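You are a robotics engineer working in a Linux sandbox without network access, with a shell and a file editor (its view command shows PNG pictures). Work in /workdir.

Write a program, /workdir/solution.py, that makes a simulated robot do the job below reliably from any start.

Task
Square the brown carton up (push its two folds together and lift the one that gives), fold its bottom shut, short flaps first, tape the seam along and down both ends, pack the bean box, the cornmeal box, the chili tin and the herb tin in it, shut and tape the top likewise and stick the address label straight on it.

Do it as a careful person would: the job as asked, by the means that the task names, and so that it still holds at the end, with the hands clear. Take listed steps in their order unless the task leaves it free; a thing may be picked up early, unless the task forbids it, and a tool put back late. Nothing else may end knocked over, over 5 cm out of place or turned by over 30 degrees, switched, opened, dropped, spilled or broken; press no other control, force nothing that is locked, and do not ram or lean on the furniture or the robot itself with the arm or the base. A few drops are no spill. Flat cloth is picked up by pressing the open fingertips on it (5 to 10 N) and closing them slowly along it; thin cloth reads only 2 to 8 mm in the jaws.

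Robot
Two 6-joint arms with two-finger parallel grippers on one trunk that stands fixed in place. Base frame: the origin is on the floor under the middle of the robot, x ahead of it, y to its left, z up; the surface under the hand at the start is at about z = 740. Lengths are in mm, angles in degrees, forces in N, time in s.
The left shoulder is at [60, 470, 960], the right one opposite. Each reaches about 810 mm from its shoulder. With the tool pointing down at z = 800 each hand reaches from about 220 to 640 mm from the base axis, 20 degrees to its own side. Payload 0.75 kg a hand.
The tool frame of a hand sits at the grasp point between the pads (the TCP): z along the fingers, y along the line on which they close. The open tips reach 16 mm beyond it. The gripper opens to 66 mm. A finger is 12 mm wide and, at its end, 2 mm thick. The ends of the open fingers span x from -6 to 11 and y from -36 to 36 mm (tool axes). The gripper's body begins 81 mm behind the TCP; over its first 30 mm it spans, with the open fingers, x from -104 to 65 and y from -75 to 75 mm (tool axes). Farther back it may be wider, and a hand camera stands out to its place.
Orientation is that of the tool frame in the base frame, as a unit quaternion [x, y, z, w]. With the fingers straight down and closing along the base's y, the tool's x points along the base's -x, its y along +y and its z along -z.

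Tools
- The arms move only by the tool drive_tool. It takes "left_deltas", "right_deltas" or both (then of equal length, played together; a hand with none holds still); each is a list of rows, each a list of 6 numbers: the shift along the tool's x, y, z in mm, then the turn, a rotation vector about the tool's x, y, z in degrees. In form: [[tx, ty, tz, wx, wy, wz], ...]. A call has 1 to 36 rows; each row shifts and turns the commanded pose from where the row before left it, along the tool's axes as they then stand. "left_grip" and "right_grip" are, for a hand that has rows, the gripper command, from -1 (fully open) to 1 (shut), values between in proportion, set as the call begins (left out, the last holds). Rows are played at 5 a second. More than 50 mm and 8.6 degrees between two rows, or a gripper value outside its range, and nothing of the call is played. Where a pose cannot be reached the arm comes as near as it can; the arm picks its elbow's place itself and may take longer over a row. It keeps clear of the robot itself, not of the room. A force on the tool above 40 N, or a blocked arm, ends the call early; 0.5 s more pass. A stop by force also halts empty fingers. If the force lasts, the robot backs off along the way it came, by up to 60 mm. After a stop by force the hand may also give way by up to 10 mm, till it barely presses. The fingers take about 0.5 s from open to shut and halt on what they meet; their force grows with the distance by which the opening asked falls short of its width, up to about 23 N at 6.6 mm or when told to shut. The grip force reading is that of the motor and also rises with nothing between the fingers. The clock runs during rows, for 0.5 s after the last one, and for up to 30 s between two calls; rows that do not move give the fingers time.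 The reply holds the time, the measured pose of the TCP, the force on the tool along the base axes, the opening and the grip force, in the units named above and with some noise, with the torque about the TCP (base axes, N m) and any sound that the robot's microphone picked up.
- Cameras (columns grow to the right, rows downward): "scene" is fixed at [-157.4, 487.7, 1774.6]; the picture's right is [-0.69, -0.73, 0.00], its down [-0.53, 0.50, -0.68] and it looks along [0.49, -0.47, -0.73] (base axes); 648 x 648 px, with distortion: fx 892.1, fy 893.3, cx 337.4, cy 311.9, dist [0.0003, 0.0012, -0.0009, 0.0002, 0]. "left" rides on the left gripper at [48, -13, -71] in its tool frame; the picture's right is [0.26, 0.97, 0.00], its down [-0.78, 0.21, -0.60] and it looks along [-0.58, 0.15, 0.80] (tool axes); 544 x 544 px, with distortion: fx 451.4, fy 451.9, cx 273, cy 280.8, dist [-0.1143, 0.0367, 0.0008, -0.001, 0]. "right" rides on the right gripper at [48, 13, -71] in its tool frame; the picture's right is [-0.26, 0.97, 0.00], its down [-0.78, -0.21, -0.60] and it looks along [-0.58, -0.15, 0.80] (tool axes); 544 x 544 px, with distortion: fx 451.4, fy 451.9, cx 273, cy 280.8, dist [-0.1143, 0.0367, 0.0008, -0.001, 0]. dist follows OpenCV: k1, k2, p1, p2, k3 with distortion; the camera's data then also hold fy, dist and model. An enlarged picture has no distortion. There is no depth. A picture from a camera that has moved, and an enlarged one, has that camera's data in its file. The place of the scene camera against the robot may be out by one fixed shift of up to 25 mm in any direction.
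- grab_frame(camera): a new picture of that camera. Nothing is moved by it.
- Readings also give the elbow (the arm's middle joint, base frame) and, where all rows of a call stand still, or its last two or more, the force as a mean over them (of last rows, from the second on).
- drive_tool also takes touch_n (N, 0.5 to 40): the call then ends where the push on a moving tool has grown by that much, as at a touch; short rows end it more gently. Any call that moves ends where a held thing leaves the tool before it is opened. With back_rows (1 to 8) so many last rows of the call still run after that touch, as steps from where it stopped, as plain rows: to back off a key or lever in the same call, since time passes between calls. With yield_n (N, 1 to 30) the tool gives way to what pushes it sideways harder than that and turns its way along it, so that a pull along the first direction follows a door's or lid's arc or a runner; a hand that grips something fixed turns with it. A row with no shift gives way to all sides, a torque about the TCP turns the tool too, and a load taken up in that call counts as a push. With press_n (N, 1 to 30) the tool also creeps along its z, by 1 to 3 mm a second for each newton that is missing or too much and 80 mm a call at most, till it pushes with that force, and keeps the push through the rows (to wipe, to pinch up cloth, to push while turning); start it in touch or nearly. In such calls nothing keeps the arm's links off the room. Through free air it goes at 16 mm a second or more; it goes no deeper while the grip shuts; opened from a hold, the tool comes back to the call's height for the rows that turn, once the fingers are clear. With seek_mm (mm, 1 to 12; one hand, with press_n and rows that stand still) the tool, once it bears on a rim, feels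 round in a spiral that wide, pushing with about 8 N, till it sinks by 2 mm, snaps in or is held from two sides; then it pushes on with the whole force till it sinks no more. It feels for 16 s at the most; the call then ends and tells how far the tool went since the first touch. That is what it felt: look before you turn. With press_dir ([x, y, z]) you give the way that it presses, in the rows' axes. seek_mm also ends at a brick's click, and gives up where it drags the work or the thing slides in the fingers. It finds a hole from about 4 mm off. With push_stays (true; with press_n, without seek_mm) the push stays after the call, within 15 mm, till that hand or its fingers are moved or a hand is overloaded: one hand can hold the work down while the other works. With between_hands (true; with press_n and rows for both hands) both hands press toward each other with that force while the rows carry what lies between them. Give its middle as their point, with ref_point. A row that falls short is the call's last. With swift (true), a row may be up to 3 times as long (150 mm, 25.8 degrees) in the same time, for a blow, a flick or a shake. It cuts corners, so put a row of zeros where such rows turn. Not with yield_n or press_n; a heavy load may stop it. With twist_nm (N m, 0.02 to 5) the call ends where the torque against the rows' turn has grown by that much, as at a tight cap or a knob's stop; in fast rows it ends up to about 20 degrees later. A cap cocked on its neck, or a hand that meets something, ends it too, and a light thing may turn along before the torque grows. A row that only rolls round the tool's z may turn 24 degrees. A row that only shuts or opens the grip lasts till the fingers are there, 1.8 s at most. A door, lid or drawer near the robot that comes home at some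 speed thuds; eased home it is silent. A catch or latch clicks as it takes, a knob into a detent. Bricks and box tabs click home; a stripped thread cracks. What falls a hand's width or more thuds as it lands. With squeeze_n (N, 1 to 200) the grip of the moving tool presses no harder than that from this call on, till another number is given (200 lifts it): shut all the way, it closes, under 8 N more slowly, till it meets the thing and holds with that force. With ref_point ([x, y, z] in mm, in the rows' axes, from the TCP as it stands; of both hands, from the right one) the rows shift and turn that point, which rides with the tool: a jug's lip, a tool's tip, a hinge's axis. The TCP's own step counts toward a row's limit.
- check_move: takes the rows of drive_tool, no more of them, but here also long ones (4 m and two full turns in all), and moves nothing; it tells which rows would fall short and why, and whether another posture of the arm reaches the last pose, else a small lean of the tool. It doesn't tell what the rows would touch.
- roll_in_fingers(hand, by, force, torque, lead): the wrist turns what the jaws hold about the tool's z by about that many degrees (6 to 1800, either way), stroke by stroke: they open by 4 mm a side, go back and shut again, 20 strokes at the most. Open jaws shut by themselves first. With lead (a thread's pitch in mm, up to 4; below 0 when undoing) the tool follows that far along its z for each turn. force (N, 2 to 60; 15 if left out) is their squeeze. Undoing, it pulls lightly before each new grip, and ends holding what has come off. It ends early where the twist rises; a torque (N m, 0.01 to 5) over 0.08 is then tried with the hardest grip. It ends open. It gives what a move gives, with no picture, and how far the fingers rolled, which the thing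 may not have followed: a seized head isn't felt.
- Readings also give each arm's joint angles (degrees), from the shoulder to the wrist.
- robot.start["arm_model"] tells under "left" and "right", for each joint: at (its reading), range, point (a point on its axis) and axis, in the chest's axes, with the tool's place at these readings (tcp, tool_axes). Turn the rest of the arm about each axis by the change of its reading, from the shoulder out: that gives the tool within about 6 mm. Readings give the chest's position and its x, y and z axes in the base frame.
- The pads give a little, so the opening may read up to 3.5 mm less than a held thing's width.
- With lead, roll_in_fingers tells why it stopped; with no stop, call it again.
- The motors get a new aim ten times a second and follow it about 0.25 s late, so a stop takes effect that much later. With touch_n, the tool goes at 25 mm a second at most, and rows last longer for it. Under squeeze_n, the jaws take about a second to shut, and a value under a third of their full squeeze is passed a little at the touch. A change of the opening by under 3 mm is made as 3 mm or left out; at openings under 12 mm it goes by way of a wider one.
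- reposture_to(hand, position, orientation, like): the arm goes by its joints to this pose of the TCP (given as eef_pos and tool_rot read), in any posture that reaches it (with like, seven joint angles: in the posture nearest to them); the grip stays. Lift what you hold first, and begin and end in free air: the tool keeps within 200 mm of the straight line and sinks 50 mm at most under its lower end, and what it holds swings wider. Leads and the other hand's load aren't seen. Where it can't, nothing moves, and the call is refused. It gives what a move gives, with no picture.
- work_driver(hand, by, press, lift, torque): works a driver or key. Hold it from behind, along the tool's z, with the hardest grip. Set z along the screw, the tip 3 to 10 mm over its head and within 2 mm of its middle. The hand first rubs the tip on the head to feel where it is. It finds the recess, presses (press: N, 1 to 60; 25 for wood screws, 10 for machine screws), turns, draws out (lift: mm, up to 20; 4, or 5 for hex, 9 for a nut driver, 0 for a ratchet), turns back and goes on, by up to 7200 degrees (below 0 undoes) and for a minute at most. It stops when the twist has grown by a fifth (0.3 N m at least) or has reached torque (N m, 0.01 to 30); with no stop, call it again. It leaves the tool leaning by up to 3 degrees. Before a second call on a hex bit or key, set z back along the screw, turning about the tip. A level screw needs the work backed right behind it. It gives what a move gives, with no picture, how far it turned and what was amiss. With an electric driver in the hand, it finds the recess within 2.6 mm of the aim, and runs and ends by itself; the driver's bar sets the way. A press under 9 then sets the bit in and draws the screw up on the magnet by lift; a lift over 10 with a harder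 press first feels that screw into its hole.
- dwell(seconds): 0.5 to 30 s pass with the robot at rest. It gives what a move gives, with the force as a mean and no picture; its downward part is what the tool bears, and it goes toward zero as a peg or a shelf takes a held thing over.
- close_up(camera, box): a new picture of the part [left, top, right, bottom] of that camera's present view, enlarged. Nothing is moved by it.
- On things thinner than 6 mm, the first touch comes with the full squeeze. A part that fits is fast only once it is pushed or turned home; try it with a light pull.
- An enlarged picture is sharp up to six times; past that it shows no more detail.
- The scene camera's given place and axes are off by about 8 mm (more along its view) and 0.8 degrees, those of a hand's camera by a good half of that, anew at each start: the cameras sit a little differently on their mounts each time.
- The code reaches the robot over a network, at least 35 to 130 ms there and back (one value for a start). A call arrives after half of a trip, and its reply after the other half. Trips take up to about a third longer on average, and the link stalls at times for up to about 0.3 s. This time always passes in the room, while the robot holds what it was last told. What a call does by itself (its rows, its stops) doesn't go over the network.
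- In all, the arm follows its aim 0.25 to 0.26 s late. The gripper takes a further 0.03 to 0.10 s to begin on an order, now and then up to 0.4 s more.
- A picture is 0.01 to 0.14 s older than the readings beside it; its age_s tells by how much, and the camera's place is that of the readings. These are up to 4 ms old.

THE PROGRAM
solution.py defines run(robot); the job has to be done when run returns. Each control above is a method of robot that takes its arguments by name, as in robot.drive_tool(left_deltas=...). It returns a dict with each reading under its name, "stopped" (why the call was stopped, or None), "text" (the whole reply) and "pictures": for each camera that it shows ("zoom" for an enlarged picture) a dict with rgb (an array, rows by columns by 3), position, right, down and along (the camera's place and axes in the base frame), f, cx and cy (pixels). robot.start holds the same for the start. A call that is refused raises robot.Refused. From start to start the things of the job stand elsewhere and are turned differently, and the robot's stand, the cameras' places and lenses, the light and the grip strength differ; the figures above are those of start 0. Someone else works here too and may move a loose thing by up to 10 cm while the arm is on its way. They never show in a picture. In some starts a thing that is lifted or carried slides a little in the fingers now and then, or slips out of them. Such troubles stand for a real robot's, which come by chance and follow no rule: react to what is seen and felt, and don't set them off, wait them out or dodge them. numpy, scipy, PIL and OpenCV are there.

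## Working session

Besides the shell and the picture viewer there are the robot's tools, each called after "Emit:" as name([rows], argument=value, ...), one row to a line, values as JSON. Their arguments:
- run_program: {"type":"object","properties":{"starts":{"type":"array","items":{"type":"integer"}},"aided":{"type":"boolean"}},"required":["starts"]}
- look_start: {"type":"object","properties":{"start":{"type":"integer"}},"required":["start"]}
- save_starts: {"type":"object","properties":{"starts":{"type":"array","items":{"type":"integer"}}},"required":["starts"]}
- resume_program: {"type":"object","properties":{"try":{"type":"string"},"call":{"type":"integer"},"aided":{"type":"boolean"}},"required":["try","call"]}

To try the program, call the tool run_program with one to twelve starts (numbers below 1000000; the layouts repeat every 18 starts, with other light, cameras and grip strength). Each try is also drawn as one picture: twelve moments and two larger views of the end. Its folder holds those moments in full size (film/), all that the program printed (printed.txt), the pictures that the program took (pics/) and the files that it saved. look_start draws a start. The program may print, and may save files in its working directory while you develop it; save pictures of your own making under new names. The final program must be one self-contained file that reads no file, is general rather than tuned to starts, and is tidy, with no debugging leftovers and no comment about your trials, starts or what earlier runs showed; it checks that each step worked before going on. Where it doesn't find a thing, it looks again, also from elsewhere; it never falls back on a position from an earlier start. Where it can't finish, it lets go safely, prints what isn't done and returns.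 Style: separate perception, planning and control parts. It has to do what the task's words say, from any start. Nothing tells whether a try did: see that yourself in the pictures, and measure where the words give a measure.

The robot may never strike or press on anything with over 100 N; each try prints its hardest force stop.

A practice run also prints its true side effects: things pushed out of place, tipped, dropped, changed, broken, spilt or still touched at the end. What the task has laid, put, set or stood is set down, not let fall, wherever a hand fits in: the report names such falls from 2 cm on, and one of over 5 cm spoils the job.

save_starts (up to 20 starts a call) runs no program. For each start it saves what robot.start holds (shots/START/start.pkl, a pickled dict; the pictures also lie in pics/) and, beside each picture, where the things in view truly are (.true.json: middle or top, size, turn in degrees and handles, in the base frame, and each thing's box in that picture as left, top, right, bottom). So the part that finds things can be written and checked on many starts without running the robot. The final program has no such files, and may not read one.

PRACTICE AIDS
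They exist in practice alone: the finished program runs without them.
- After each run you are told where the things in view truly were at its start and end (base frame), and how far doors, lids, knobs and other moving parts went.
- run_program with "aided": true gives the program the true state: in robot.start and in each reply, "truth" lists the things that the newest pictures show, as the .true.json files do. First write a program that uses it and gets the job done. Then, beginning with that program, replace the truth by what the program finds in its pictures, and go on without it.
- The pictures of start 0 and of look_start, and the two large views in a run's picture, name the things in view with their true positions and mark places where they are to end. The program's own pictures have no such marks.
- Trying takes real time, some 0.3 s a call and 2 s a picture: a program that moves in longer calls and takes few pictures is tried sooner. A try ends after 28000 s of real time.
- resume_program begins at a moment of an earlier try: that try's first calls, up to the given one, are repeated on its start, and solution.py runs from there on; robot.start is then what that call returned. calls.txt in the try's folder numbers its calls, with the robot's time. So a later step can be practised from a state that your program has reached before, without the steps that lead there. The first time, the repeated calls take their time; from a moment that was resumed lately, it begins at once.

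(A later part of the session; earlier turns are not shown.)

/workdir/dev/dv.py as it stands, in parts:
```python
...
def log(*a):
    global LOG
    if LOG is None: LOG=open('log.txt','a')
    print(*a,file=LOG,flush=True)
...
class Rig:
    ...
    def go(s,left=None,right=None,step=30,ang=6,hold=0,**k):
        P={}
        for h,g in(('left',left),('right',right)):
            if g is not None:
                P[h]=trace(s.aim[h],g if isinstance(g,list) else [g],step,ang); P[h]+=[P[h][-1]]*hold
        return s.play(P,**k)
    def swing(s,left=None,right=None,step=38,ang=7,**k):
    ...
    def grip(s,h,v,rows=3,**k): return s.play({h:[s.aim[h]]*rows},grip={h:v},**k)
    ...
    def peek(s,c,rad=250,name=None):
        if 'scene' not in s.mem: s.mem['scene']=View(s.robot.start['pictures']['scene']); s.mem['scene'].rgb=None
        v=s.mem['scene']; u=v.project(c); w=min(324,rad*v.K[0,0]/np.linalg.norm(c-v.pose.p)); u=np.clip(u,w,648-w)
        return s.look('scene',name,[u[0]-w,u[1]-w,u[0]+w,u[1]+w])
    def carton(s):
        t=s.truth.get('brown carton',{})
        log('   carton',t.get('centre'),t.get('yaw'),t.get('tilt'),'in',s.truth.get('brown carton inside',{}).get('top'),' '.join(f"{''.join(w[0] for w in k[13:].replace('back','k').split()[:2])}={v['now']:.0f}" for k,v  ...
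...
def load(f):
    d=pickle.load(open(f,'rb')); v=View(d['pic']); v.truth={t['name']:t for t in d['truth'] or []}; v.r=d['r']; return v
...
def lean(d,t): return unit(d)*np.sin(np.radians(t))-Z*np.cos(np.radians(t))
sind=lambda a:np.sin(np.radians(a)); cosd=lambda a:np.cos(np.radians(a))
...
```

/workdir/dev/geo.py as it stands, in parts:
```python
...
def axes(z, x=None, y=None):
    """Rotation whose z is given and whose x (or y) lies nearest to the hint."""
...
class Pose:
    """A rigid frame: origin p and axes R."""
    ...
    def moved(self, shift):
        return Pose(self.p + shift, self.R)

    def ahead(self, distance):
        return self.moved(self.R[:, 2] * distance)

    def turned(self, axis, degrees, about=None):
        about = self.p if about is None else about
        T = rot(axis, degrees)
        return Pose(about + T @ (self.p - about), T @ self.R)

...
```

View /workdir/pics/a.jpg

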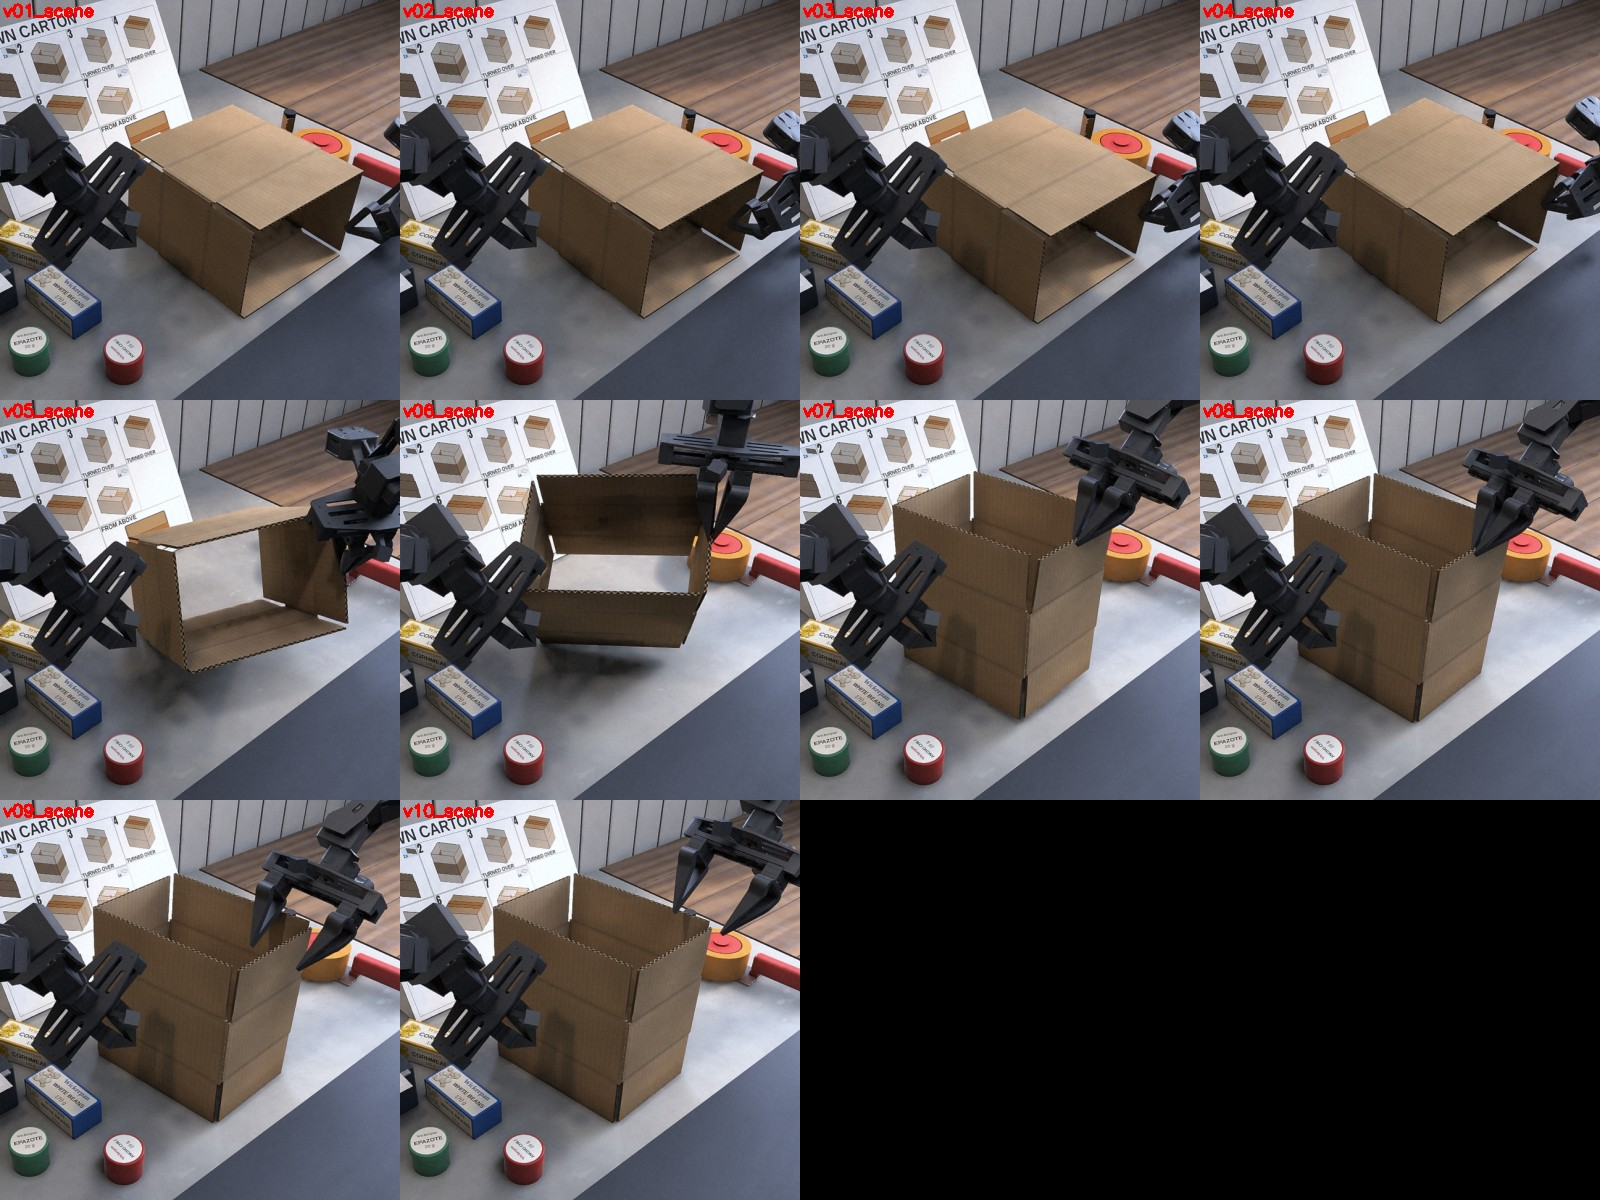

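```bash
cd /workdir
cd runs/032_start11; /workdir/py -c "
from dv import *
v=load('v10_scene.pkl')
for k,t in v.truth.items():
  if 'carton' in k: print(k,{a:b for a,b in t.items() if a not in('name','box','moves','shut_open')})
print(v.r['left_eef_pos'],v.r['left_tool_rot'],v.r['left_joint angles'])
"; tail -3 calls.txt
```

```text
brown carton {'centre': [385.0, -34.0, 866.0], 'size': [220.0, 101.0, 4.0], 'yaw': -172.0, 'tilt': 90, 'foot_top_z': [816.0, 917.0]}
brown carton inside {'top': [396.0, -109.0, 911.0], 'size': [208.0, 138.0], 'yaw': -172.0}
brown carton right bottom flap {'centre': [278.0, -126.0, 951.0], 'handles': [[276.0, -102.0, 981.0]], 'axis': [-0.05, 1.0, 0.0], 'pivot': [279.0, -126.0, 913.0], 'now': -1.3}
brown carton front bottom flap {'centre': [385.0, -34.0, 955.0], 'handles': [[420.0, -29.0, 985.0]], 'axis': [0.99, 0.15, 0.0], 'pivot': [385.0, -34.0, 917.0], 'now': 0.5}
brown carton back bottom flap {'centre': [394.0, -187.0, 955.0], 'handles': [[359.0, -192.0, 985.0]], 'axis': [-0.99, -0.15, 0.0], 'pivot': [394.0, -187.0, 917.0], 'now': 0.0}
brown carton front top flap {'centre': [385.0, -35.0, 778.0], 'handles': [[385.0, -35.0, 748.0]], 'axis': [-0.99, -0.15, 0.0], 'pivot': [385.0, -34.0, 816.0], 'now': 1.6}
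brown carton right wall {'centre': [279.0, -126.0, 866.0], 'axis': [0.0, 0.0, 1.0], 'pivot': [276.0, -51.0, 866.0], 'now': 84.8}
brown carton back wall {'centre': [394.0, -187.0, 866.0], 'axis': [0.0, 0.0, 1.0], 'pivot': [285.0, -201.0, 866.0], 'now': 95.2}
brown carton left wall {'centre': [500.0, -94.0, 866.0], 'axis': [0.0, 0.0, 1.0], 'pivot': [503.0, -169.0, 866.0], 'now': 84.8}
brown carton left bottom flap {'centre': [500.0, -94.0, 951.0], 'handles': [[502.0, -118.0, 981.0]], 'axis': [0.05, -1.0, 0.0], 'pivot': [500.0, -94.0, 913.0], 'now': 0.0}
brown carton right top flap {'centre': [279.0, -126.0, 782.0], 'handles': [[279.0, -126.0, 752.0]], 'axis': [0.05, -1.0, 0.0], 'pivot': [279.0, -126.0, 820.0], 'now': -0.0}
[350.7, 42.1, 890.7] [0.002, 0.956, -0.293, -0.001] [47.4, 23.3, 0.0, 98.0, 37.6, 38.6, 21.4]
53 87.7 s close_up
54 88.8 s drive_tool
55 88.8 s close_up
```

```bash
cd /workdir; cat > dev/exp.py <<'E'
from dv import *
def run(robot):
    g=Rig(robot,('032_start11',55)); c=vec(390,-110,880)
    def ang():
        g.peek(c,300); g.carton()
    n=rot(Z,8.3)@Y
    hinge={'left':vec(380,-35,917),'right':vec(402,-186,917)}; D={'left':-n,'right':n}
    def at(h,a,r=55,off=0):
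        d=D[h]; p=hinge[h]+r*(Z*cosd(a)+d*sind(a))+(off+2)*(Z*sind(a)-d*cosd(a))
        R=axes(lean(d,50-max(0,a-70)*.45),x=d); return Pose(p-R@vec(2.5,0,16),R)
    g.go(left=g.aim['left'].moved(vec(0,40,100)),right=g.aim['right'].moved(vec(0,-80,40)),grip={'left':1,'right':1})
    g.swing(**{h:at(h,0,55,40) for h in HANDS}); ang()
    last=0
    for top in (20,45,70,90,105,120,140):
        g.go(**{h:[at(h,a) for a in np.linspace(last,top,8)] for h in HANDS},hold=1); log('TOP',top); ang()
        last=max(-15,top-65)
        g.go(**{h:[at(h,a) for a in np.linspace(top,last,8)] for h in HANDS},hold=3); log('REL'); ang()
E

```

```text
(no output)
```

Emit:
resume_program(try="032_start11", call=55, aided=true)

```text
start 11: the program ran to its end; ended at 132 s after 31 calls; force stops 0; side effects: parcel back bottom is still touched; parcel right bottom is still touched; parcel front bottom is still touched; picture: runs/033_start11/film.png
truly, at the start (base frame, mm): brown carton middle [372.0, -107.0, 742.0], turned -90.0 degrees; bean box middle [430.0, 91.0, 760.0], turned -176.0 degrees; brown carton inside top [327.0, -107.0, 818.0], turned -90.0 degrees; cornmeal box middle [554.0, 62.0, 760.0], turned -156.0 degrees; chili tin middle [297.0, 93.0, 760.0], turned 0.0 degrees; herb tin middle [383.0, 175.0, 760.0], turned -113.0 degrees; address label middle [502.0, 193.0, 815.0], turned -90.0 degrees; label feeder middle [528.0, 193.0, 777.0], turned -90.0 degrees; brown carton left bottom flap middle [287.0, -72.0, 748.0], turned to 0.0 degrees (shut 90.0, open 0.0); brown carton left wall middle [372.0, -72.0, 748.0], turned to 2.0 degrees (shut 90.0, open 0.0); brown carton front bottom flap middle [283.0, -107.0, 742.0], turned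 to 0.0 degrees (shut 90.0, open 0.0); brown carton back wall middle [372.0, -257.0, 751.0], turned to 178.0 degrees (shut 90.0, open 0.0); brown carton back bottom flap middle [283.0, -257.0, 751.0], turned to 0.0 degrees (shut 90.0, open 0.0); brown carton left top flap middle [457.0, -72.0, 748.0], turned to 0.0 degrees (shut 90.0, open 0.0); brown carton front top flap middle [461.0, -107.0, 742.0], turned to 0.0 degrees (shut 90.0, open 0.0); wooden tray middle [347.0, 440.0, 752.0], turned -90.0 degrees
truly, at the end (base frame, mm): brown carton middle [495.0, -40.0, 853.0], turned 175.0 degrees; bean box middle [430.0, 108.0, 760.0], turned 179.0 degrees; brown carton inside top [486.0, -127.0, 837.0], turned 175.0 degrees; cornmeal box middle [554.0, 108.0, 760.0], turned -180.0 degrees; chili tin middle [297.0, 100.0, 760.0], turned -1.0 degrees; herb tin middle [383.0, 175.0, 760.0], turned -113.0 degrees; address label middle [502.0, 193.0, 815.0], turned -90.0 degrees; brown carton back bottom flap middle [350.0, -110.0, 919.0], turned to 1.7 degrees (shut 90.0, open 0.0); brown carton right bottom flap middle [316.0, -91.0, 933.0], turned to -0.8 degrees (shut 90.0, open 0.0); brown carton back wall middle [345.0, -54.0, 851.0], turned to 168.1 degrees (shut 90.0, open 0.0); brown carton right wall middle [311.0, -36.0, 868.0], turned to 11.9 degrees (shut 90.0, open 0.0); brown carton front bottom flap middle [500.0, -97.0, 920.0], turned to -0.8 degrees (shut 90.0, open 0.0); brown carton left bottom flap middle [533.0, -113.0, 899.0], turned to -0.8 degrees (shut 90.0, open 0.0); brown carton left wall middle [529.0, -57.0, 835.0], turned to 11.9 degrees (shut 90.0, open 0.0); brown carton back top flap middle [341.0, 5.0, 784.0], turned to 1.4 degrees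 (shut 90.0, open 0.0); brown carton right top flap middle [307.0, 20.0, 804.0], turned to -1.1 degrees (shut 90.0, open 0.0)
truly, parts that move: brown carton left bottom flap turns from 90 (shut) to 0 (open) degrees: 0 at the start, -0.8 to 0 on the way, -0.8 at the end; brown carton left wall turns from 90 (shut) to 0 (open) degrees: 2 at the start, 2 to 90.6 on the way, 11.9 at the end; brown carton front bottom flap turns from 90 (shut) to 0 (open) degrees: 0 at the start, -5 to 4.6 on the way, -0.8 at the end; brown carton back wall turns from 90 (shut) to 0 (open) degrees: 178 at the start, 89.4 to 178 on the way, 168.1 at the end; brown carton back bottom flap turns from 90 (shut) to 0 (open) degrees: 0 at the start, -0.1 to 3.9 on the way, 1.7 at the end; brown carton left top flap turns from 90 (shut) to 0 (open) degrees: 0 at the start, 0 to 0 on the way, -0 at the end; brown carton front top flap turns from 90 (shut) to 0 (open) degrees: 0 at the start, 0 to 1.6 on the way, 1.2 at the end; brown carton back top flap turns from 90 (shut) to 0 (open) degrees: 0 at the start, -2.9 to 2.1 on the way, 1.4 at the end
```

```bash
cd /workdir; N=80 W=150 ./last 5 320
```

```text
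/workdir/runs/033_start11
#56 l [352.  77. 989.] e [-0.7 -2.1 -4.4] [ 1.  0. -0.] F [ 0. -0. -2.] M [-0.05, -0.04, -0.01] op 0.0 q [43 11 95 31 52 28]
#56 r [ 278. -253. 1067.] e [-0.7 -0.6 -2. ] [ 1.  1. -0.] F [ 1.  1. -1.] M [0.01, 0.06, 0.0] op 0.0 q [ 19 -23 123  45  69  97]
#57 l [374.  22. 978.] e [ 1.7  1.9 -2.1] [ 0. -0. -0.] F [0. 0. 1.] M [0.02, -0.03, -0.09] op 0.0 q [ 45  16  97  52  33 106]
#57 r [ 409. -240.  977.] e [-0.7  1.2 -3.1] [ 0.  1. -0.] F [-4. -1.  0.] M [-0.05, -0.03, -0.02] op 0.0 q [ 11  10 106  54  70  70]
   carton [385.0, -34.0, 866.0] -172.0 90 in [396.0, -109.0, 911.0] kb=0 kt=-1 kw=95 fb=0 ft=2 lb=0 lw=85 rb=-1 rt=-0 rw=85
#59 l [384. -34. 975.] e [ 3.9  4.2 -2.9] [ 1. -0.  0.] F [-3.  7.  0.] M [-0.05, -0.06, 0.0] op 0.0 q [ 49  25  84  45  34 117]
#59 r [ 405. -186.  973.] e [ 3.8 -3.  -5.1] [ 0.  0. -1.] F [-4. -4. -0.] M [-0.05, 0.01, 0.1] op 0.0 q [ 19  12 105  56  64  74]
TOP 20
   carton [466.0, -37.0, 866.0] -173.0 90 in [475.0, -113.0, 911.0] kb=4 kt=-0 kw=129 fb=5 ft=1 lb=-1 lw=51 rb=-1 rt=-0 rw=51
#61 l [375.  -6. 971.] e [-0.8 -0.3 -7.4] [ 1.  0. -0.] F [ 3. -4. -1.] M [0.0, 0.02, -0.03] op 0.0 q [ 47  21  91  49  33 111]
#61 r [ 406. -215.  969.] e [-0.3  0.3 -8.6] [ 1.  1. -0.] F [ 4.  1. -1.] M [0.04, 0.0, -0.07] op 0.0 q [ 15  12 106  56  67  71]
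REL
   carton [421.0, -28.0, 866.0] -168.0 90 in [437.0, -103.0, 911.0] kb=2 kt=-0 kw=114 fb=2 ft=1 lb=-1 lw=66 rb=-1 rt=-0 rw=66
#63 l [388. -56. 962.] e [ 4.1  2.6 -3.6] [ 1. -0.  0.] F [-3.  5.  1.] M [0.05, -0.01, -0.06] op 0.0 q [ 51  29  79  43  33 120]
#63 r [ 402. -165.  960.] e [ 3.7 -2.3 -5.4] [ 0.  1. -1.] F [-4. -4.  1.] M [-0.03, 0.06, 0.02] op 0.0 q [ 22  14 105  58  60  75]
TOP 45
   carton [492.0, -55.0, 866.0] -171.0 90 in [505.0, -131.0, 911.0] kb=2 kt=-0 kw=153 fb=3 ft=1 lb=-1 lw=27 rb=-1 rt=-0 rw=27
#65 l [377.  -5. 971.] e [ 1.2 -0.1 -6.7] [ 1.  0. -0.] F [ 3. -4. -1.] M [0.06, 0.02, 0.02] op 0.0 q [ 47  21  91  49  33 111]
#65 r [ 407. -215.  971.] e [ 0.4  0.8 -7.2] [ 1.  1. -0.] F [ 4.  1. -1.] M [0.03, 0.02, -0.09] op 0.0 q [ 15  12 106  56  67  71]
REL
   carton [492.0, -49.0, 866.0] -175.0 90 in [499.0, -125.0, 911.0] kb=2 kt=-0 kw=120 fb=1 ft=1 lb=-1 lw=60 rb=-1 rt=-0 rw=60
#67 l [402. -70. 975.] e [17.   1.6 29. ] [-3. -2.  2.] F [-1.  6. 14.] M [-0.12, 0.11, -0.08] op 0.0 q [ 51  31  75  45  31 119]
#67 r [ 403. -155.  941.] e [ 6.8 -6.1 -5.5] [ 0.  0. -1.] F [ 2. -2.  3.] M [-0.04, 0.04, 0.03] op 0.0 q [ 24  17 105  60  58  72]
TOP 70
   carton [514.0, -47.0, 866.0] -161.0 90 in [538.0, -120.0, 911.0] kb=2 kt=0 kw=164 fb=-1 ft=1 lb=-1 lw=16 rb=-3 rt=-0 rw=16
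#69 l [377. -24. 970.] e [-1.1  0.2 -9.8] [ 1.  0. -0.] F [ 3. -4.  0.] M [0.02, 0.01, 0.03] op 0.0 q [ 49  23  87  46  34 115]
#69 r [ 403. -197.  972.] e [-0.3 -0.3 -7.8] [ 0.  1. -0.] F [ 4.  2. -1.] M [0.01, 0.01, -0.07] op 0.0 q [ 18  12 105  56  65  74]
REL
   carton [489.0, -34.0, 874.0] 176.0 94 in [485.0, -114.0, 914.0] kb=2 kt=0 kw=132 fb=-0 ft=1 lb=-1 lw=48 rb=-1 rt=-0 rw=48
#71 l [402. -77. 959.] e [15.4  0.5 29.7] [-3. -2.  1.] F [-2.  6. 14.] M [-0.28, -0.12, 0.0] op 0.0 q [ 52  35  66  28  39 135]
#71 r [ 403. -148.  926.] e [ 7.  -4.3 -3.2] [ 0.  0. -1.] F [-2. -4.  2.] M [0.04, 0.02, 0.05] op 0.0 q [ 28  17 102  49  54  82]
TOP 90
   carton [517.0, -82.0, 866.0] -176.0 90 in [522.0, -159.0, 911.0] kb=2 kt=-3 kw=168 fb=-2 ft=1 lb=-1 lw=12 rb=-2 rt=-0 rw=12
#73 l [381. -42. 967.] e [-0.2 -0.  -9.2] [ 1.  0. -0.] F [ 3. -5. -1.] M [-0.02, -0.02, 0.04] op 0.0 q [ 50  27  82  43  34 119]
#73 r [ 401. -178.  969.] e [-0.3  0.1 -7.1] [ 0.  1. -0.] F [ 1.  1. -2.] M [0.02, -0.04, -0.08] op 0.0 q [ 20  13 105  57  63  75]
REL
   carton [484.0, -41.0, 880.0] 179.0 100 in [487.0, -125.0, 910.0] kb=2 kt=-1 kw=139 fb=-1 ft=1 lb=-1 lw=41 rb=-0 rt=-0 rw=41
#75 l [389. -79. 922.] e [ 2.8 -1.6  5.5] [-0. -1. -0.] F [-3.  3.  3.] M [-0.08, -0.02, 0.01] op 0.0 q [ 54  41  60  19  48 143]
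#75 r [ 398. -146.  912.] e [ 1.9 -1.7 -4.9] [ 0.  0. -0.] F [-4. -3. -0.] M [0.04, -0.04, 0.05] op 0.0 q [ 30  18 100  40  53  90]
TOP 105
   carton [506.0, -83.0, 862.0] 169.0 116 in [489.0, -170.0, 868.0] kb=-0 kt=2 kw=174 fb=-1 ft=1 lb=-1 lw=6 rb=1 rt=-1 rw=6
#77 l [383. -53. 958.] e [  0.1   1.9 -10.6] [ 2. -0. -1.] F [ 3. -4. -0.] M [-0.02, -0.05, 0.0] op 0.0 q [ 51  29  80  43  33 119]
#77 r [ 400. -166.  960.] e [ 1.   0.2 -8.4] [ 0.  1. -0.] F [-0. -0. -3.] M [0.04, -0.01, -0.06] op 0.0 q [ 22  14 104  58  61  75]
REL
   carton [486.0, -34.0, 881.0] -179.0 112 in [489.0, -122.0, 892.0] kb=0 kt=2 kw=150 fb=-1 ft=1 lb=-1 lw=30 rb=0 rt=-1 rw=30
#79 l [391. -72. 909.] e [5.4 1.2 4.9] [ 0. -1.  0.] F [-4.  6.  2.] M [-0.28, -0.24, -0.09] op 0.0 q [ 55  44  53  13  56 148]
#79 r [ 399. -152.  897.] e [ 2.9 -4.4 -7.1] [-0.  1. -1.] F [-6. -5. -2.] M [0.13, -0.08, -0.05] op 0.0 q [32 20 99 32 53 97]
TOP 120
   carton [490.0, -22.0, 843.0] -173.0 135 in [497.0, -107.0, 819.0] kb=2 kt=1 kw=170 fb=-5 ft=1 lb=-1 lw=10 rb=-1 rt=-1 rw=10
#81 l [384. -62. 947.] e [ -0.2   3.1 -11.8] [2. 0. 0.] F [ 4. -4. -0.] M [-0.01, 0.03, 0.0] op 0.0 q [ 51  31  79  43  32 120]
#81 r [ 397. -158.  947.] e [ -0.9  -1.3 -11.3] [-0.  1. -0.] F [ 1.  0. -3.] M [0.04, -0.06, -0.01] op 0.0 q [ 24  16 105  58  60  74]
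REL
   carton [485.0, -34.0, 868.0] 179.0 123 in [482.0, -123.0, 863.0] kb=2 kt=2 kw=158 fb=-1 ft=1 lb=-1 lw=22 rb=-1 rt=-1 rw=22
#83 l [381. -68. 893.] e [-3.2 -4.2  2.3] [ 0. -0. -1.] F [-6.  6.  0.] M [-0.12, -0.01, -0.07] op 0.0 q [ 56  50  43   8  69 152]
#83 r [ 398. -156.  886.] e [ 0.1  0.8 -4.6] [ 0.  1. -0.] F [-4. -3.  0.] M [0.05, -0.01, 0.0] op 0.0 q [ 35  21  96  20  54 106]
TOP 140
   carton [488.0, -21.0, 832.0] 179.0 144 in [482.0, -102.0, 795.0] kb=1 kt=2 kw=169 fb=-2 ft=1 lb=-1 lw=11 rb=-1 rt=-1 rw=11
#85 l [386. -73. 929.] e [  0.6   1.1 -13.5] [ 2.  0. -0.] F [ 4. -5. -0.] M [0.07, 0.05, -0.04] op 0.0 q [ 52  35  75  39  33 124]
#85 r [ 397. -150.  933.] e [ 0.6 -2.4 -9.4] [ 0.  1. -0.] F [ 4.  1. -2.] M [-0.02, 0.02, -0.01] op 0.0 q [ 25  17 105  58  57  74]
REL
   carton [495.0, -40.0, 853.0] 175.0 130 in [486.0, -126.0, 837.0] kb=2 kt=1 kw=168 fb=-1 ft=1 lb=-1 lw=12 rb=-1 rt=-1 rw=12
```

View /workdir/pics/a.jpg

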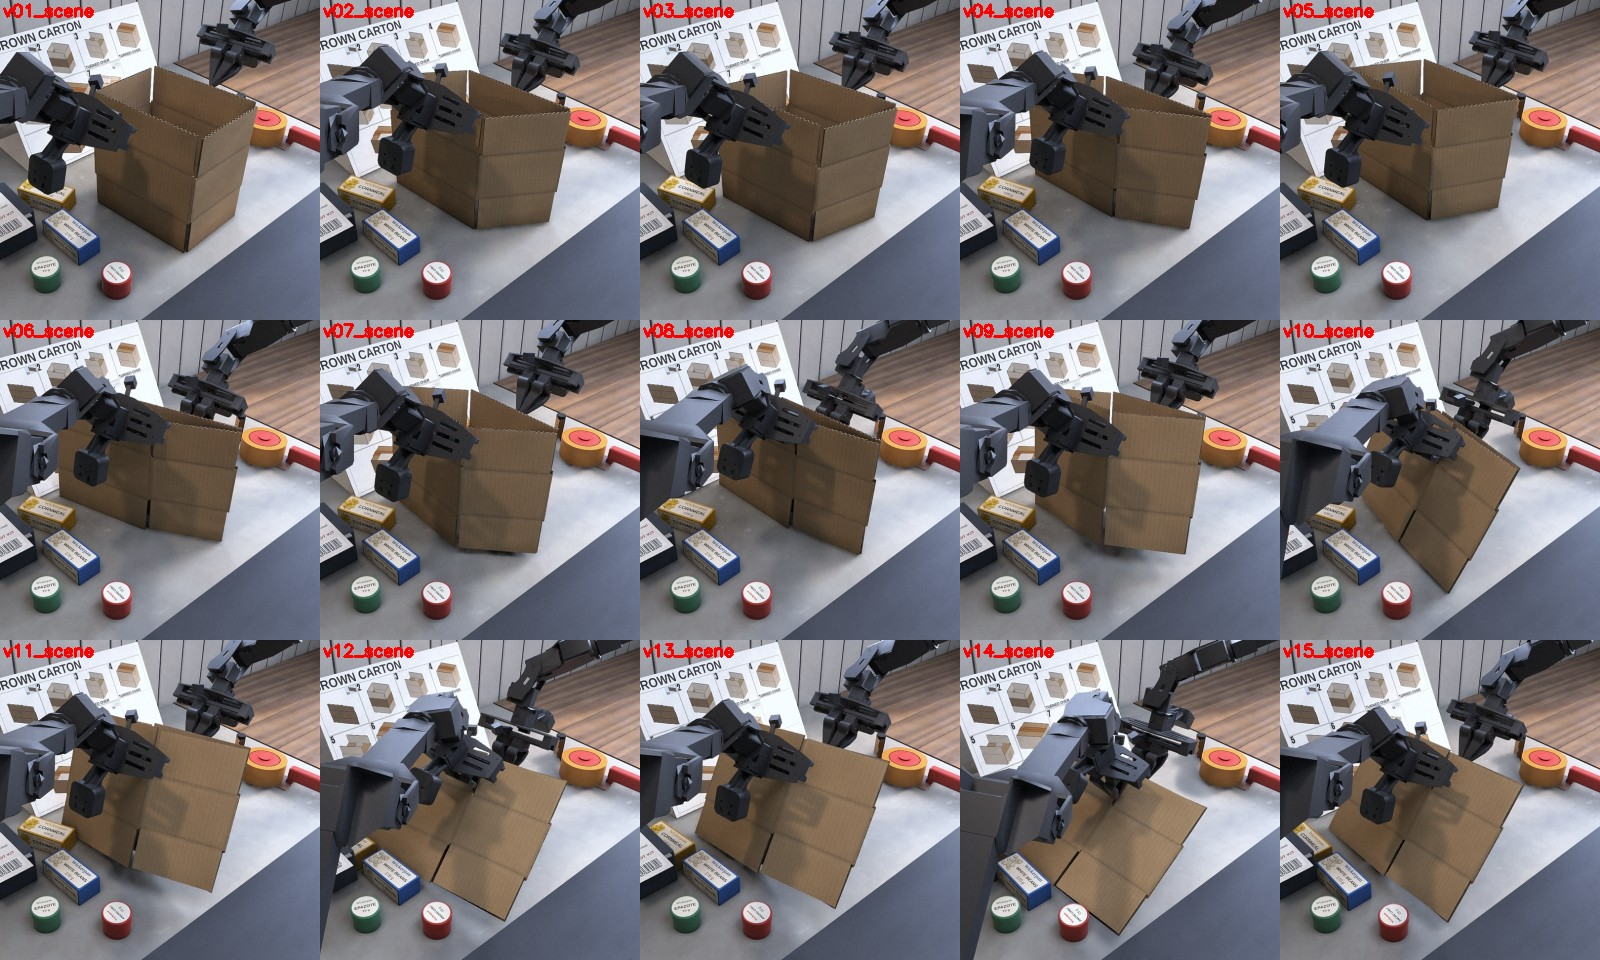

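```bash
cd /workdir
cat > dev/exp.py <<'E'
from dv import *
def run(robot):
    g=Rig(robot,('032_start11',55)); c=vec(390,-110,880)
    def ang():
        g.peek(c,300); g.carton()
    d=rot(Z,3)@X; ax=np.cross(Z,d); hinge=vec(279,-126,913)
    g.go(left=g.aim['left'].moved(vec(0,100,100)),right=g.aim['right'].moved(vec(0,0,50)))
    T0=Pose(hinge+Z*68,axes(-Z,y=d))
    g.swing(right=T0.moved(Z*45)); g.go(right=T0,hold=1); g.grip('right',1,5); ang()
    last=0
    for a in (10,20,35,50):
        g.go(right=[T0.turned(ax,b,hinge).moved(-Z*2) for b in np.linspace(last,a,5)],hold=2); last=a; ang()
    g.grip('right',.2,4); ang()
    g.go(right=g.aim['right'].ahead(-40),hold=2); ang()
E

```

```text
(no output)
```

Emit:
resume_program(try="032_start11", call=55, aided=true)

```text
start 11: the program crashed; ended at 106 s after 15 calls; force stops 0; side effects: parcel right bottom is still touched; picture: runs/034_start11/film.png
truly, at the start (base frame, mm): brown carton middle [372.0, -107.0, 742.0], turned -90.0 degrees; bean box middle [430.0, 91.0, 760.0], turned -176.0 degrees; brown carton inside top [327.0, -107.0, 818.0], turned -90.0 degrees; cornmeal box middle [554.0, 62.0, 760.0], turned -156.0 degrees; chili tin middle [297.0, 93.0, 760.0], turned 0.0 degrees; herb tin middle [383.0, 175.0, 760.0], turned -113.0 degrees; address label middle [502.0, 193.0, 815.0], turned -90.0 degrees; label feeder middle [528.0, 193.0, 777.0], turned -90.0 degrees; brown carton left bottom flap middle [287.0, -72.0, 748.0], turned to 0.0 degrees (shut 90.0, open 0.0); brown carton left wall middle [372.0, -72.0, 748.0], turned to 2.0 degrees (shut 90.0, open 0.0); brown carton front bottom flap middle [283.0, -107.0, 742.0], turned to 0.0 degrees (shut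 90.0, open 0.0); brown carton back wall middle [372.0, -257.0, 751.0], turned to 178.0 degrees (shut 90.0, open 0.0); brown carton back bottom flap middle [283.0, -257.0, 751.0], turned to 0.0 degrees (shut 90.0, open 0.0); brown carton left top flap middle [457.0, -72.0, 748.0], turned to 0.0 degrees (shut 90.0, open 0.0); brown carton front top flap middle [461.0, -107.0, 742.0], turned to 0.0 degrees (shut 90.0, open 0.0); wooden tray middle [347.0, 440.0, 752.0], turned -90.0 degrees
truly, at the end (base frame, mm): brown carton middle [388.0, -32.0, 866.0], turned -170.0 degrees; bean box middle [430.0, 91.0, 760.0], turned -176.0 degrees; cornmeal box middle [554.0, 62.0, 760.0], turned -156.0 degrees; chili tin middle [297.0, 93.0, 760.0], turned 0.0 degrees; herb tin middle [383.0, 175.0, 760.0], turned -113.0 degrees; address label middle [502.0, 193.0, 815.0], turned -90.0 degrees; brown carton right bottom flap middle [310.0, -125.0, 942.0], turned to 41.2 degrees (shut 90.0, open 0.0); brown carton back bottom flap middle [402.0, -186.0, 955.0], turned to -1.4 degrees (shut 90.0, open 0.0); brown carton right wall middle [285.0, -127.0, 866.0], turned to 85.0 degrees (shut 90.0, open 0.0); brown carton front bottom flap middle [388.0, -32.0, 955.0], turned to 0.5 degrees (shut 90.0, open 0.0); brown carton back wall middle [402.0, -185.0, 866.0], turned to 95.0 degrees (shut 90.0, open 0.0); brown carton right top flap middle [285.0, -127.0, 782.0], turned to -0.0 degrees (shut 90.0, open 0.0); brown carton left bottom flap middle [505.0, -89.0, 951.0], turned to 0.0 degrees (shut 90.0, open 0.0); brown carton left wall middle [505.0, -89.0, 866.0], turned to 85.0 degrees (shut 90.0, open 0.0); brown carton back top flap middle [402.0, -184.0, 778.0], turned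 to 0.5 degrees (shut 90.0, open 0.0); brown carton front top flap middle [388.0, -32.0, 778.0], turned to 1.1 degrees (shut 90.0, open 0.0)
truly, parts that move: brown carton left bottom flap turns from 90 (shut) to 0 (open) degrees: 0 at the start, 0 to 0 on the way, 0 at the end; brown carton left wall turns from 90 (shut) to 0 (open) degrees: 2 at the start, 2 to 85.1 on the way, 85 at the end; brown carton front bottom flap turns from 90 (shut) to 0 (open) degrees: 0 at the start, 0 to 0.5 on the way, 0.5 at the end; brown carton back wall turns from 90 (shut) to 0 (open) degrees: 178 at the start, 94.9 to 178 on the way, 95 at the end; brown carton back bottom flap turns from 90 (shut) to 0 (open) degrees: 0 at the start, -2.2 to 0 on the way, -1.4 at the end; brown carton left top flap turns from 90 (shut) to 0 (open) degrees: 0 at the start, 0 to 0 on the way, 0 at the end; brown carton front top flap turns from 90 (shut) to 0 (open) degrees: 0 at the start, 0 to 1.6 on the way, 1.1 at the end; brown carton right bottom flap turns from 90 (shut) to 0 (open) degrees: -1.3 at the start, -1.3 to 49.1 on the way, 41.2 at the end
Traceback (most recent call last):
  File "solution.py", line 5, in run
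    exp.run(robot)
    ~~~~~~~^^^^^^^
  File "/workdir/dev/exp.py", line 14, in run
    g.go(right=g.aim['right'].ahead(-40),hold=2); ang()
    ~~~~^^^^^^^^^^^^^^^^^^^^^^^^^^^^^^^^^^^^^^^^
  File "/workdir/dev/dv.py", line 94, in go
    return s.play(P,**k)
           ~~~~~~^^^^^^^
  File "/workdir/dev/dv.py", line 61, in play
    log('UNREACHABLE',h,i,n,g.p,q,ik(h,g)); raise RuntimeError('unreachable')
                                            ^^^^^^^^^^^^^^^^^^^^^^^^^^^^^^^^^
RuntimeError: unreachable
```

```bash
cd /workdir; N=80 W=150 ./last 4 320
```

```text
/workdir/runs/034_start11
#56 l [352. 138. 989.] e [-0.9 -0.8 -3.9] [ 1.  0. -0.] F [ 4. -3.  0.] M [-0.05, 0.0, 0.07] op 0.0 q [ 36   4 105  34  53  19]
#56 r [ 279. -174. 1075.] e [ 0.2 -1.3 -4.5] [ 0.  1. -0.] F [ 0.  0. -3.] M [0.05, -0.05, 0.01] op 66.1 q [ 35 -16 115  41  58 110]
#57 r [ 281. -125. 1022.] e [ 1.8  0.9 -4.1] [ 0.  1. -0.] F [-2. -4. -2.] M [0.06, -0.02, 0.06] op 66.1 q [ 57  10  84   0  85 144]
#58 r [ 282. -125.  977.] e [ 3.2  1.  -3.8] [ 0.  0. -1.] F [-0.  0.  2.] M [-0.05, 0.02, 0.05] op 66.1 q [ 57  11  91   0  77 144]
#59 r [ 282. -125.  977.] e [ 2.7  1.  -4.4] [ 0.  0. -1.] F [ 0. -1.  3.] M [0.02, 0.03, -0.15] op 2.4 q [ 57  11  91   0  77 144]
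   carton [389.0, -32.0, 866.0] -171.0 90 in [396.0, -109.0, 911.0] kb=0 kt=-1 kw=95 fb=0 ft=2 lb=0 lw=85 rb=-0 rt=-0 rw=85
#61 r [ 292. -124.  977.] e [ 1.2  1.4 -1.3] [ 0.  0. -0.] F [-4. -3.  2.] M [-0.22, -0.1, -0.05] op 2.4 q [ 52  16  84   7  85 138]
   carton [387.0, -31.0, 866.0] -170.0 90 in [396.0, -109.0, 911.0] kb=0 kt=-0 kw=95 fb=0 ft=2 lb=0 lw=85 rb=9 rt=-0 rw=85
#63 r [ 304. -124.  975.] e [1.5 1.3 0. ] [ 0.  0. -0.] F [-3. -4.  4.] M [-0.13, -0.19, -0.11] op 2.4 q [ 48  23  76  14  94 134]
   carton [388.0, -31.0, 866.0] -170.0 90 in [396.0, -109.0, 911.0] kb=0 kt=0 kw=95 fb=0 ft=2 lb=0 lw=85 rb=18 rt=-0 rw=85
#65 r [ 320. -122.  968.] e [1.9 1.7 1.4] [ 1.  0. -0.] F [-4. -3.  6.] M [-0.23, -0.12, -0.06] op 2.4 q [ 43  34  64  23 107 132]
   carton [388.0, -31.0, 866.0] -170.0 90 in [396.0, -109.0, 911.0] kb=-0 kt=0 kw=95 fb=0 ft=2 lb=0 lw=85 rb=34 rt=-0 rw=85
#67 r [ 334. -122.  957.] e [2.6 1.3 2.7] [ 1.  0. -0.] F [-3. -3.  7.] M [-0.15, 0.0, -0.04] op 2.4 q [ 39  45  52  33 120 133]
   carton [388.0, -32.0, 866.0] -170.0 90 in [396.0, -109.0, 911.0] kb=-2 kt=0 kw=95 fb=0 ft=1 lb=0 lw=85 rb=49 rt=-0 rw=85
#69 r [ 334. -122.  952.] e [ 2.7  1.4 -2.3] [ 1.  1. -0.] F [-3. -2.  3.] M [-0.03, -0.02, 0.01] op 26.6 q [ 39  46  51  33 121 133]
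   carton [388.0, -32.0, 866.0] -170.0 90 in [396.0, -109.0, 911.0] kb=-1 kt=0 kw=95 fb=0 ft=1 lb=0 lw=85 rb=41 rt=-0 rw=85
UNREACHABLE right 1 4 [ 361.6 -121.7  980.4] [ 39.   48.9  44.   33.7 125.8 136.4] [array([ 38.1,  54.3,  31.5,  36.5, 132.3, 140.8]), array([  38.1, 
           ~~~~~~^^^^^^^
  File "/workdir/dev/dv.py", line 61, in play
    log('UNREACHABLE',h,i,n,g.p,q,ik(h,g)); raise RuntimeError('unreachable')
                                            ^^^^^^^^^^^^^^^^^^^^^^^^^^^^^^^^^
RuntimeError: unreachable
```

View /workdir/pics/a.jpg

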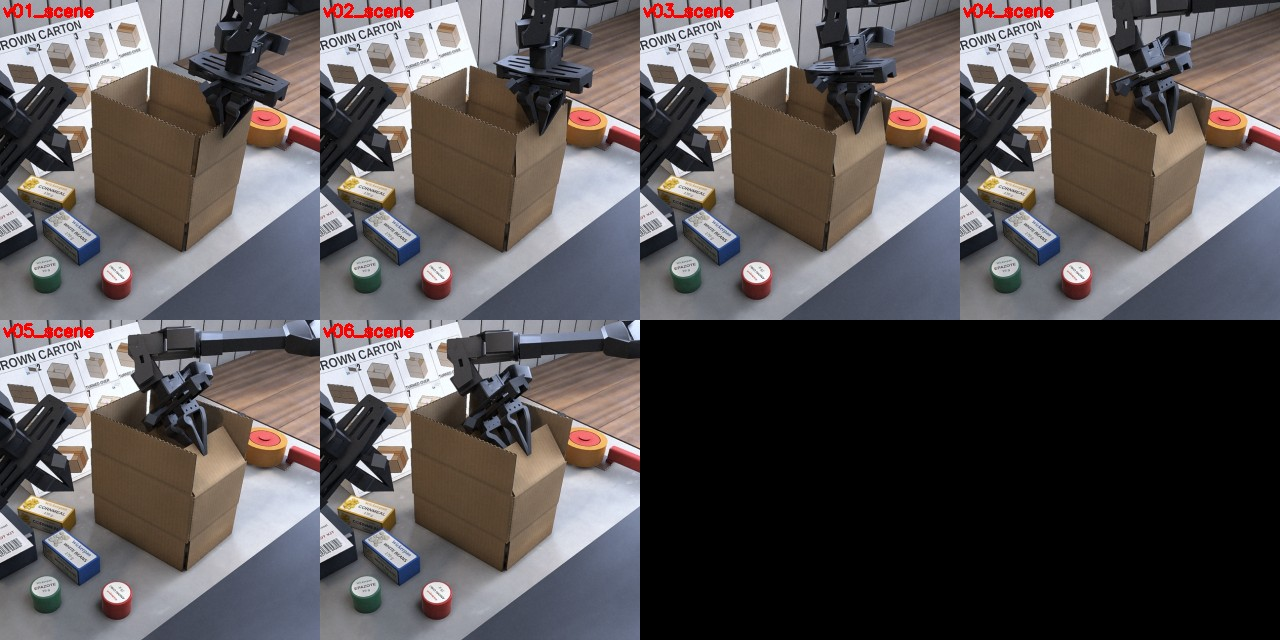

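```bash
cd /workdir; cat > dev/exp.py <<'E'
from dv import *
def run(robot):
    g=Rig(robot,('034_start11',70)); c=vec(390,-110,880)
    def ang():
        g.peek(c,300); g.carton()
    d=rot(Z,5)@X; ax=np.cross(Z,d); hinge=vec(283,-127,913)
    T=g.aim['right']
    g.go(right=[T.ahead(-15),T.ahead(-30).turned(ax,-15),Pose(hinge+vec(60,0,130),axes(-Z,y=d))],hold=2,grip={'right':-.2}); ang()
    g.grip('right',1)
    def at(a,r=55,off=0):
        p=hinge+r*(Z*cosd(a)+d*sind(a))+(off+2)*(Z*sind(a)-d*cosd(a))
        R=axes(lean(d,20-max(0,a-70)*.2),y=d); return Pose(p-R@vec(2.5,0,16),R)
    last=20
    g.go(right=[at(20,55,20).moved(Z*50),at(20,55,20)])
    for top in (70,90,105,120,135,150):
        g.go(right=[at(a) for a in np.linspace(last,top,8)],hold=1); log('TOP',top); ang()
        last=max(20,top-65)
        g.go(right=[at(a) for a in np.linspace(top,last,8)],hold=3); log('REL'); ang()
E

```

```text
(no output)
```

Emit:
resume_program(try="034_start11", call=70, aided=true)

```text
start 11: the program ran to its end; ended at 145 s after 28 calls; force stops 0; side effects: none; picture: runs/035_start11/film.png
truly, at the start (base frame, mm): brown carton middle [372.0, -107.0, 742.0], turned -90.0 degrees; bean box middle [430.0, 91.0, 760.0], turned -176.0 degrees; brown carton inside top [327.0, -107.0, 818.0], turned -90.0 degrees; cornmeal box middle [554.0, 62.0, 760.0], turned -156.0 degrees; chili tin middle [297.0, 93.0, 760.0], turned 0.0 degrees; herb tin middle [383.0, 175.0, 760.0], turned -113.0 degrees; address label middle [502.0, 193.0, 815.0], turned -90.0 degrees; label feeder middle [528.0, 193.0, 777.0], turned -90.0 degrees; brown carton left bottom flap middle [287.0, -72.0, 748.0], turned to 0.0 degrees (shut 90.0, open 0.0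); brown carton left wall middle [372.0, -72.0, 748.0], turned to 2.0 degrees (shut 90.0, open 0.0); brown carton front bottom flap middle [283.0, -107.0, 742.0], turned to 0.0 degrees (shut 90.0, open 0.0); brown carton back wall middle [372.0, -257.0, 751.0], turned to 178.0 degrees (shut 90.0, open 0.0); brown carton back bottom flap middle [283.0, -257.0, 751.0], turned to 0.0 degrees (shut 90.0, open 0.0); brown carton left top flap middle [457.0, -72.0, 748.0], turned to 0.0 degrees (shut 90.0, open 0.0); brown carton front top flap middle [461.0, -107.0, 742.0], turned to 0.0 degrees (shut 90.0, open 0.0); wooden tray middle [347.0, 440.0, 752.0], turned -90.0 degrees
truly, at the end (base frame, mm): brown carton middle [447.0, -25.0, 866.0], turned -167.0 degrees; bean box middle [430.0, 91.0, 760.0], turned -176.0 degrees; cornmeal box middle [554.0, 62.0, 760.0], turned -156.0 degrees; chili tin middle [297.0, 93.0, 760.0], turned 0.0 degrees; herb tin middle [383.0, 175.0, 760.0], turned -113.0 degrees; address label middle [502.0, 193.0, 815.0], turned -90.0 degrees; brown carton right bottom flap middle [361.0, -124.0, 949.0], turned to 22.2 degrees (shut 90.0, open 0.0); brown carton right wall middle [347.0, -126.0, 866.0], turned to 84.4 degrees (shut 90.0, open 0.0); brown carton back bottom flap middle [466.0, -179.0, 955.0], turned to -1.4 degrees (shut 90.0, open 0.0); brown carton right top flap middle [347.0, -126.0, 782.0], turned to -0.0 degrees (shut 90.0, open 0.0); brown carton front bottom flap middle [447.0, -26.0, 955.0], turned to 0.5 degrees (shut 90.0, open 0.0); brown carton back wall middle [466.0, -178.0, 866.0], turned to 95.6 degrees (shut 90.0, open 0.0); brown carton back top flap middle [466.0, -177.0, 778.0], turned to 0.8 degrees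 (shut 90.0, open 0.0); brown carton front top flap middle [447.0, -26.0, 778.0], turned to 1.1 degrees (shut 90.0, open 0.0); brown carton left bottom flap middle [565.0, -78.0, 951.0], turned to 0.0 degrees (shut 90.0, open 0.0); brown carton left wall middle [565.0, -78.0, 866.0], turned to 84.4 degrees (shut 90.0, open 0.0)
truly, parts that move: brown carton left bottom flap turns from 90 (shut) to 0 (open) degrees: 0 at the start, 0 to 0 on the way, 0 at the end; brown carton left wall turns from 90 (shut) to 0 (open) degrees: 2 at the start, 2 to 85.1 on the way, 84.4 at the end; brown carton front bottom flap turns from 90 (shut) to 0 (open) degrees: 0 at the start, 0 to 0.5 on the way, 0.5 at the end; brown carton back wall turns from 90 (shut) to 0 (open) degrees: 178 at the start, 94.9 to 178 on the way, 95.6 at the end; brown carton back bottom flap turns from 90 (shut) to 0 (open) degrees: 0 at the start, -2.2 to 0 on the way, -1.4 at the end; brown carton left top flap turns from 90 (shut) to 0 (open) degrees: 0 at the start, 0 to 0 on the way, 0 at the end; brown carton front top flap turns from 90 (shut) to 0 (open) degrees: 0 at the start, 0 to 2 on the way, 1.1 at the end; brown carton right bottom flap turns from 90 (shut) to 0 (open) degrees: -1.3 at the start, -1.3 to 49.1 on the way, 22.2 at the end
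```

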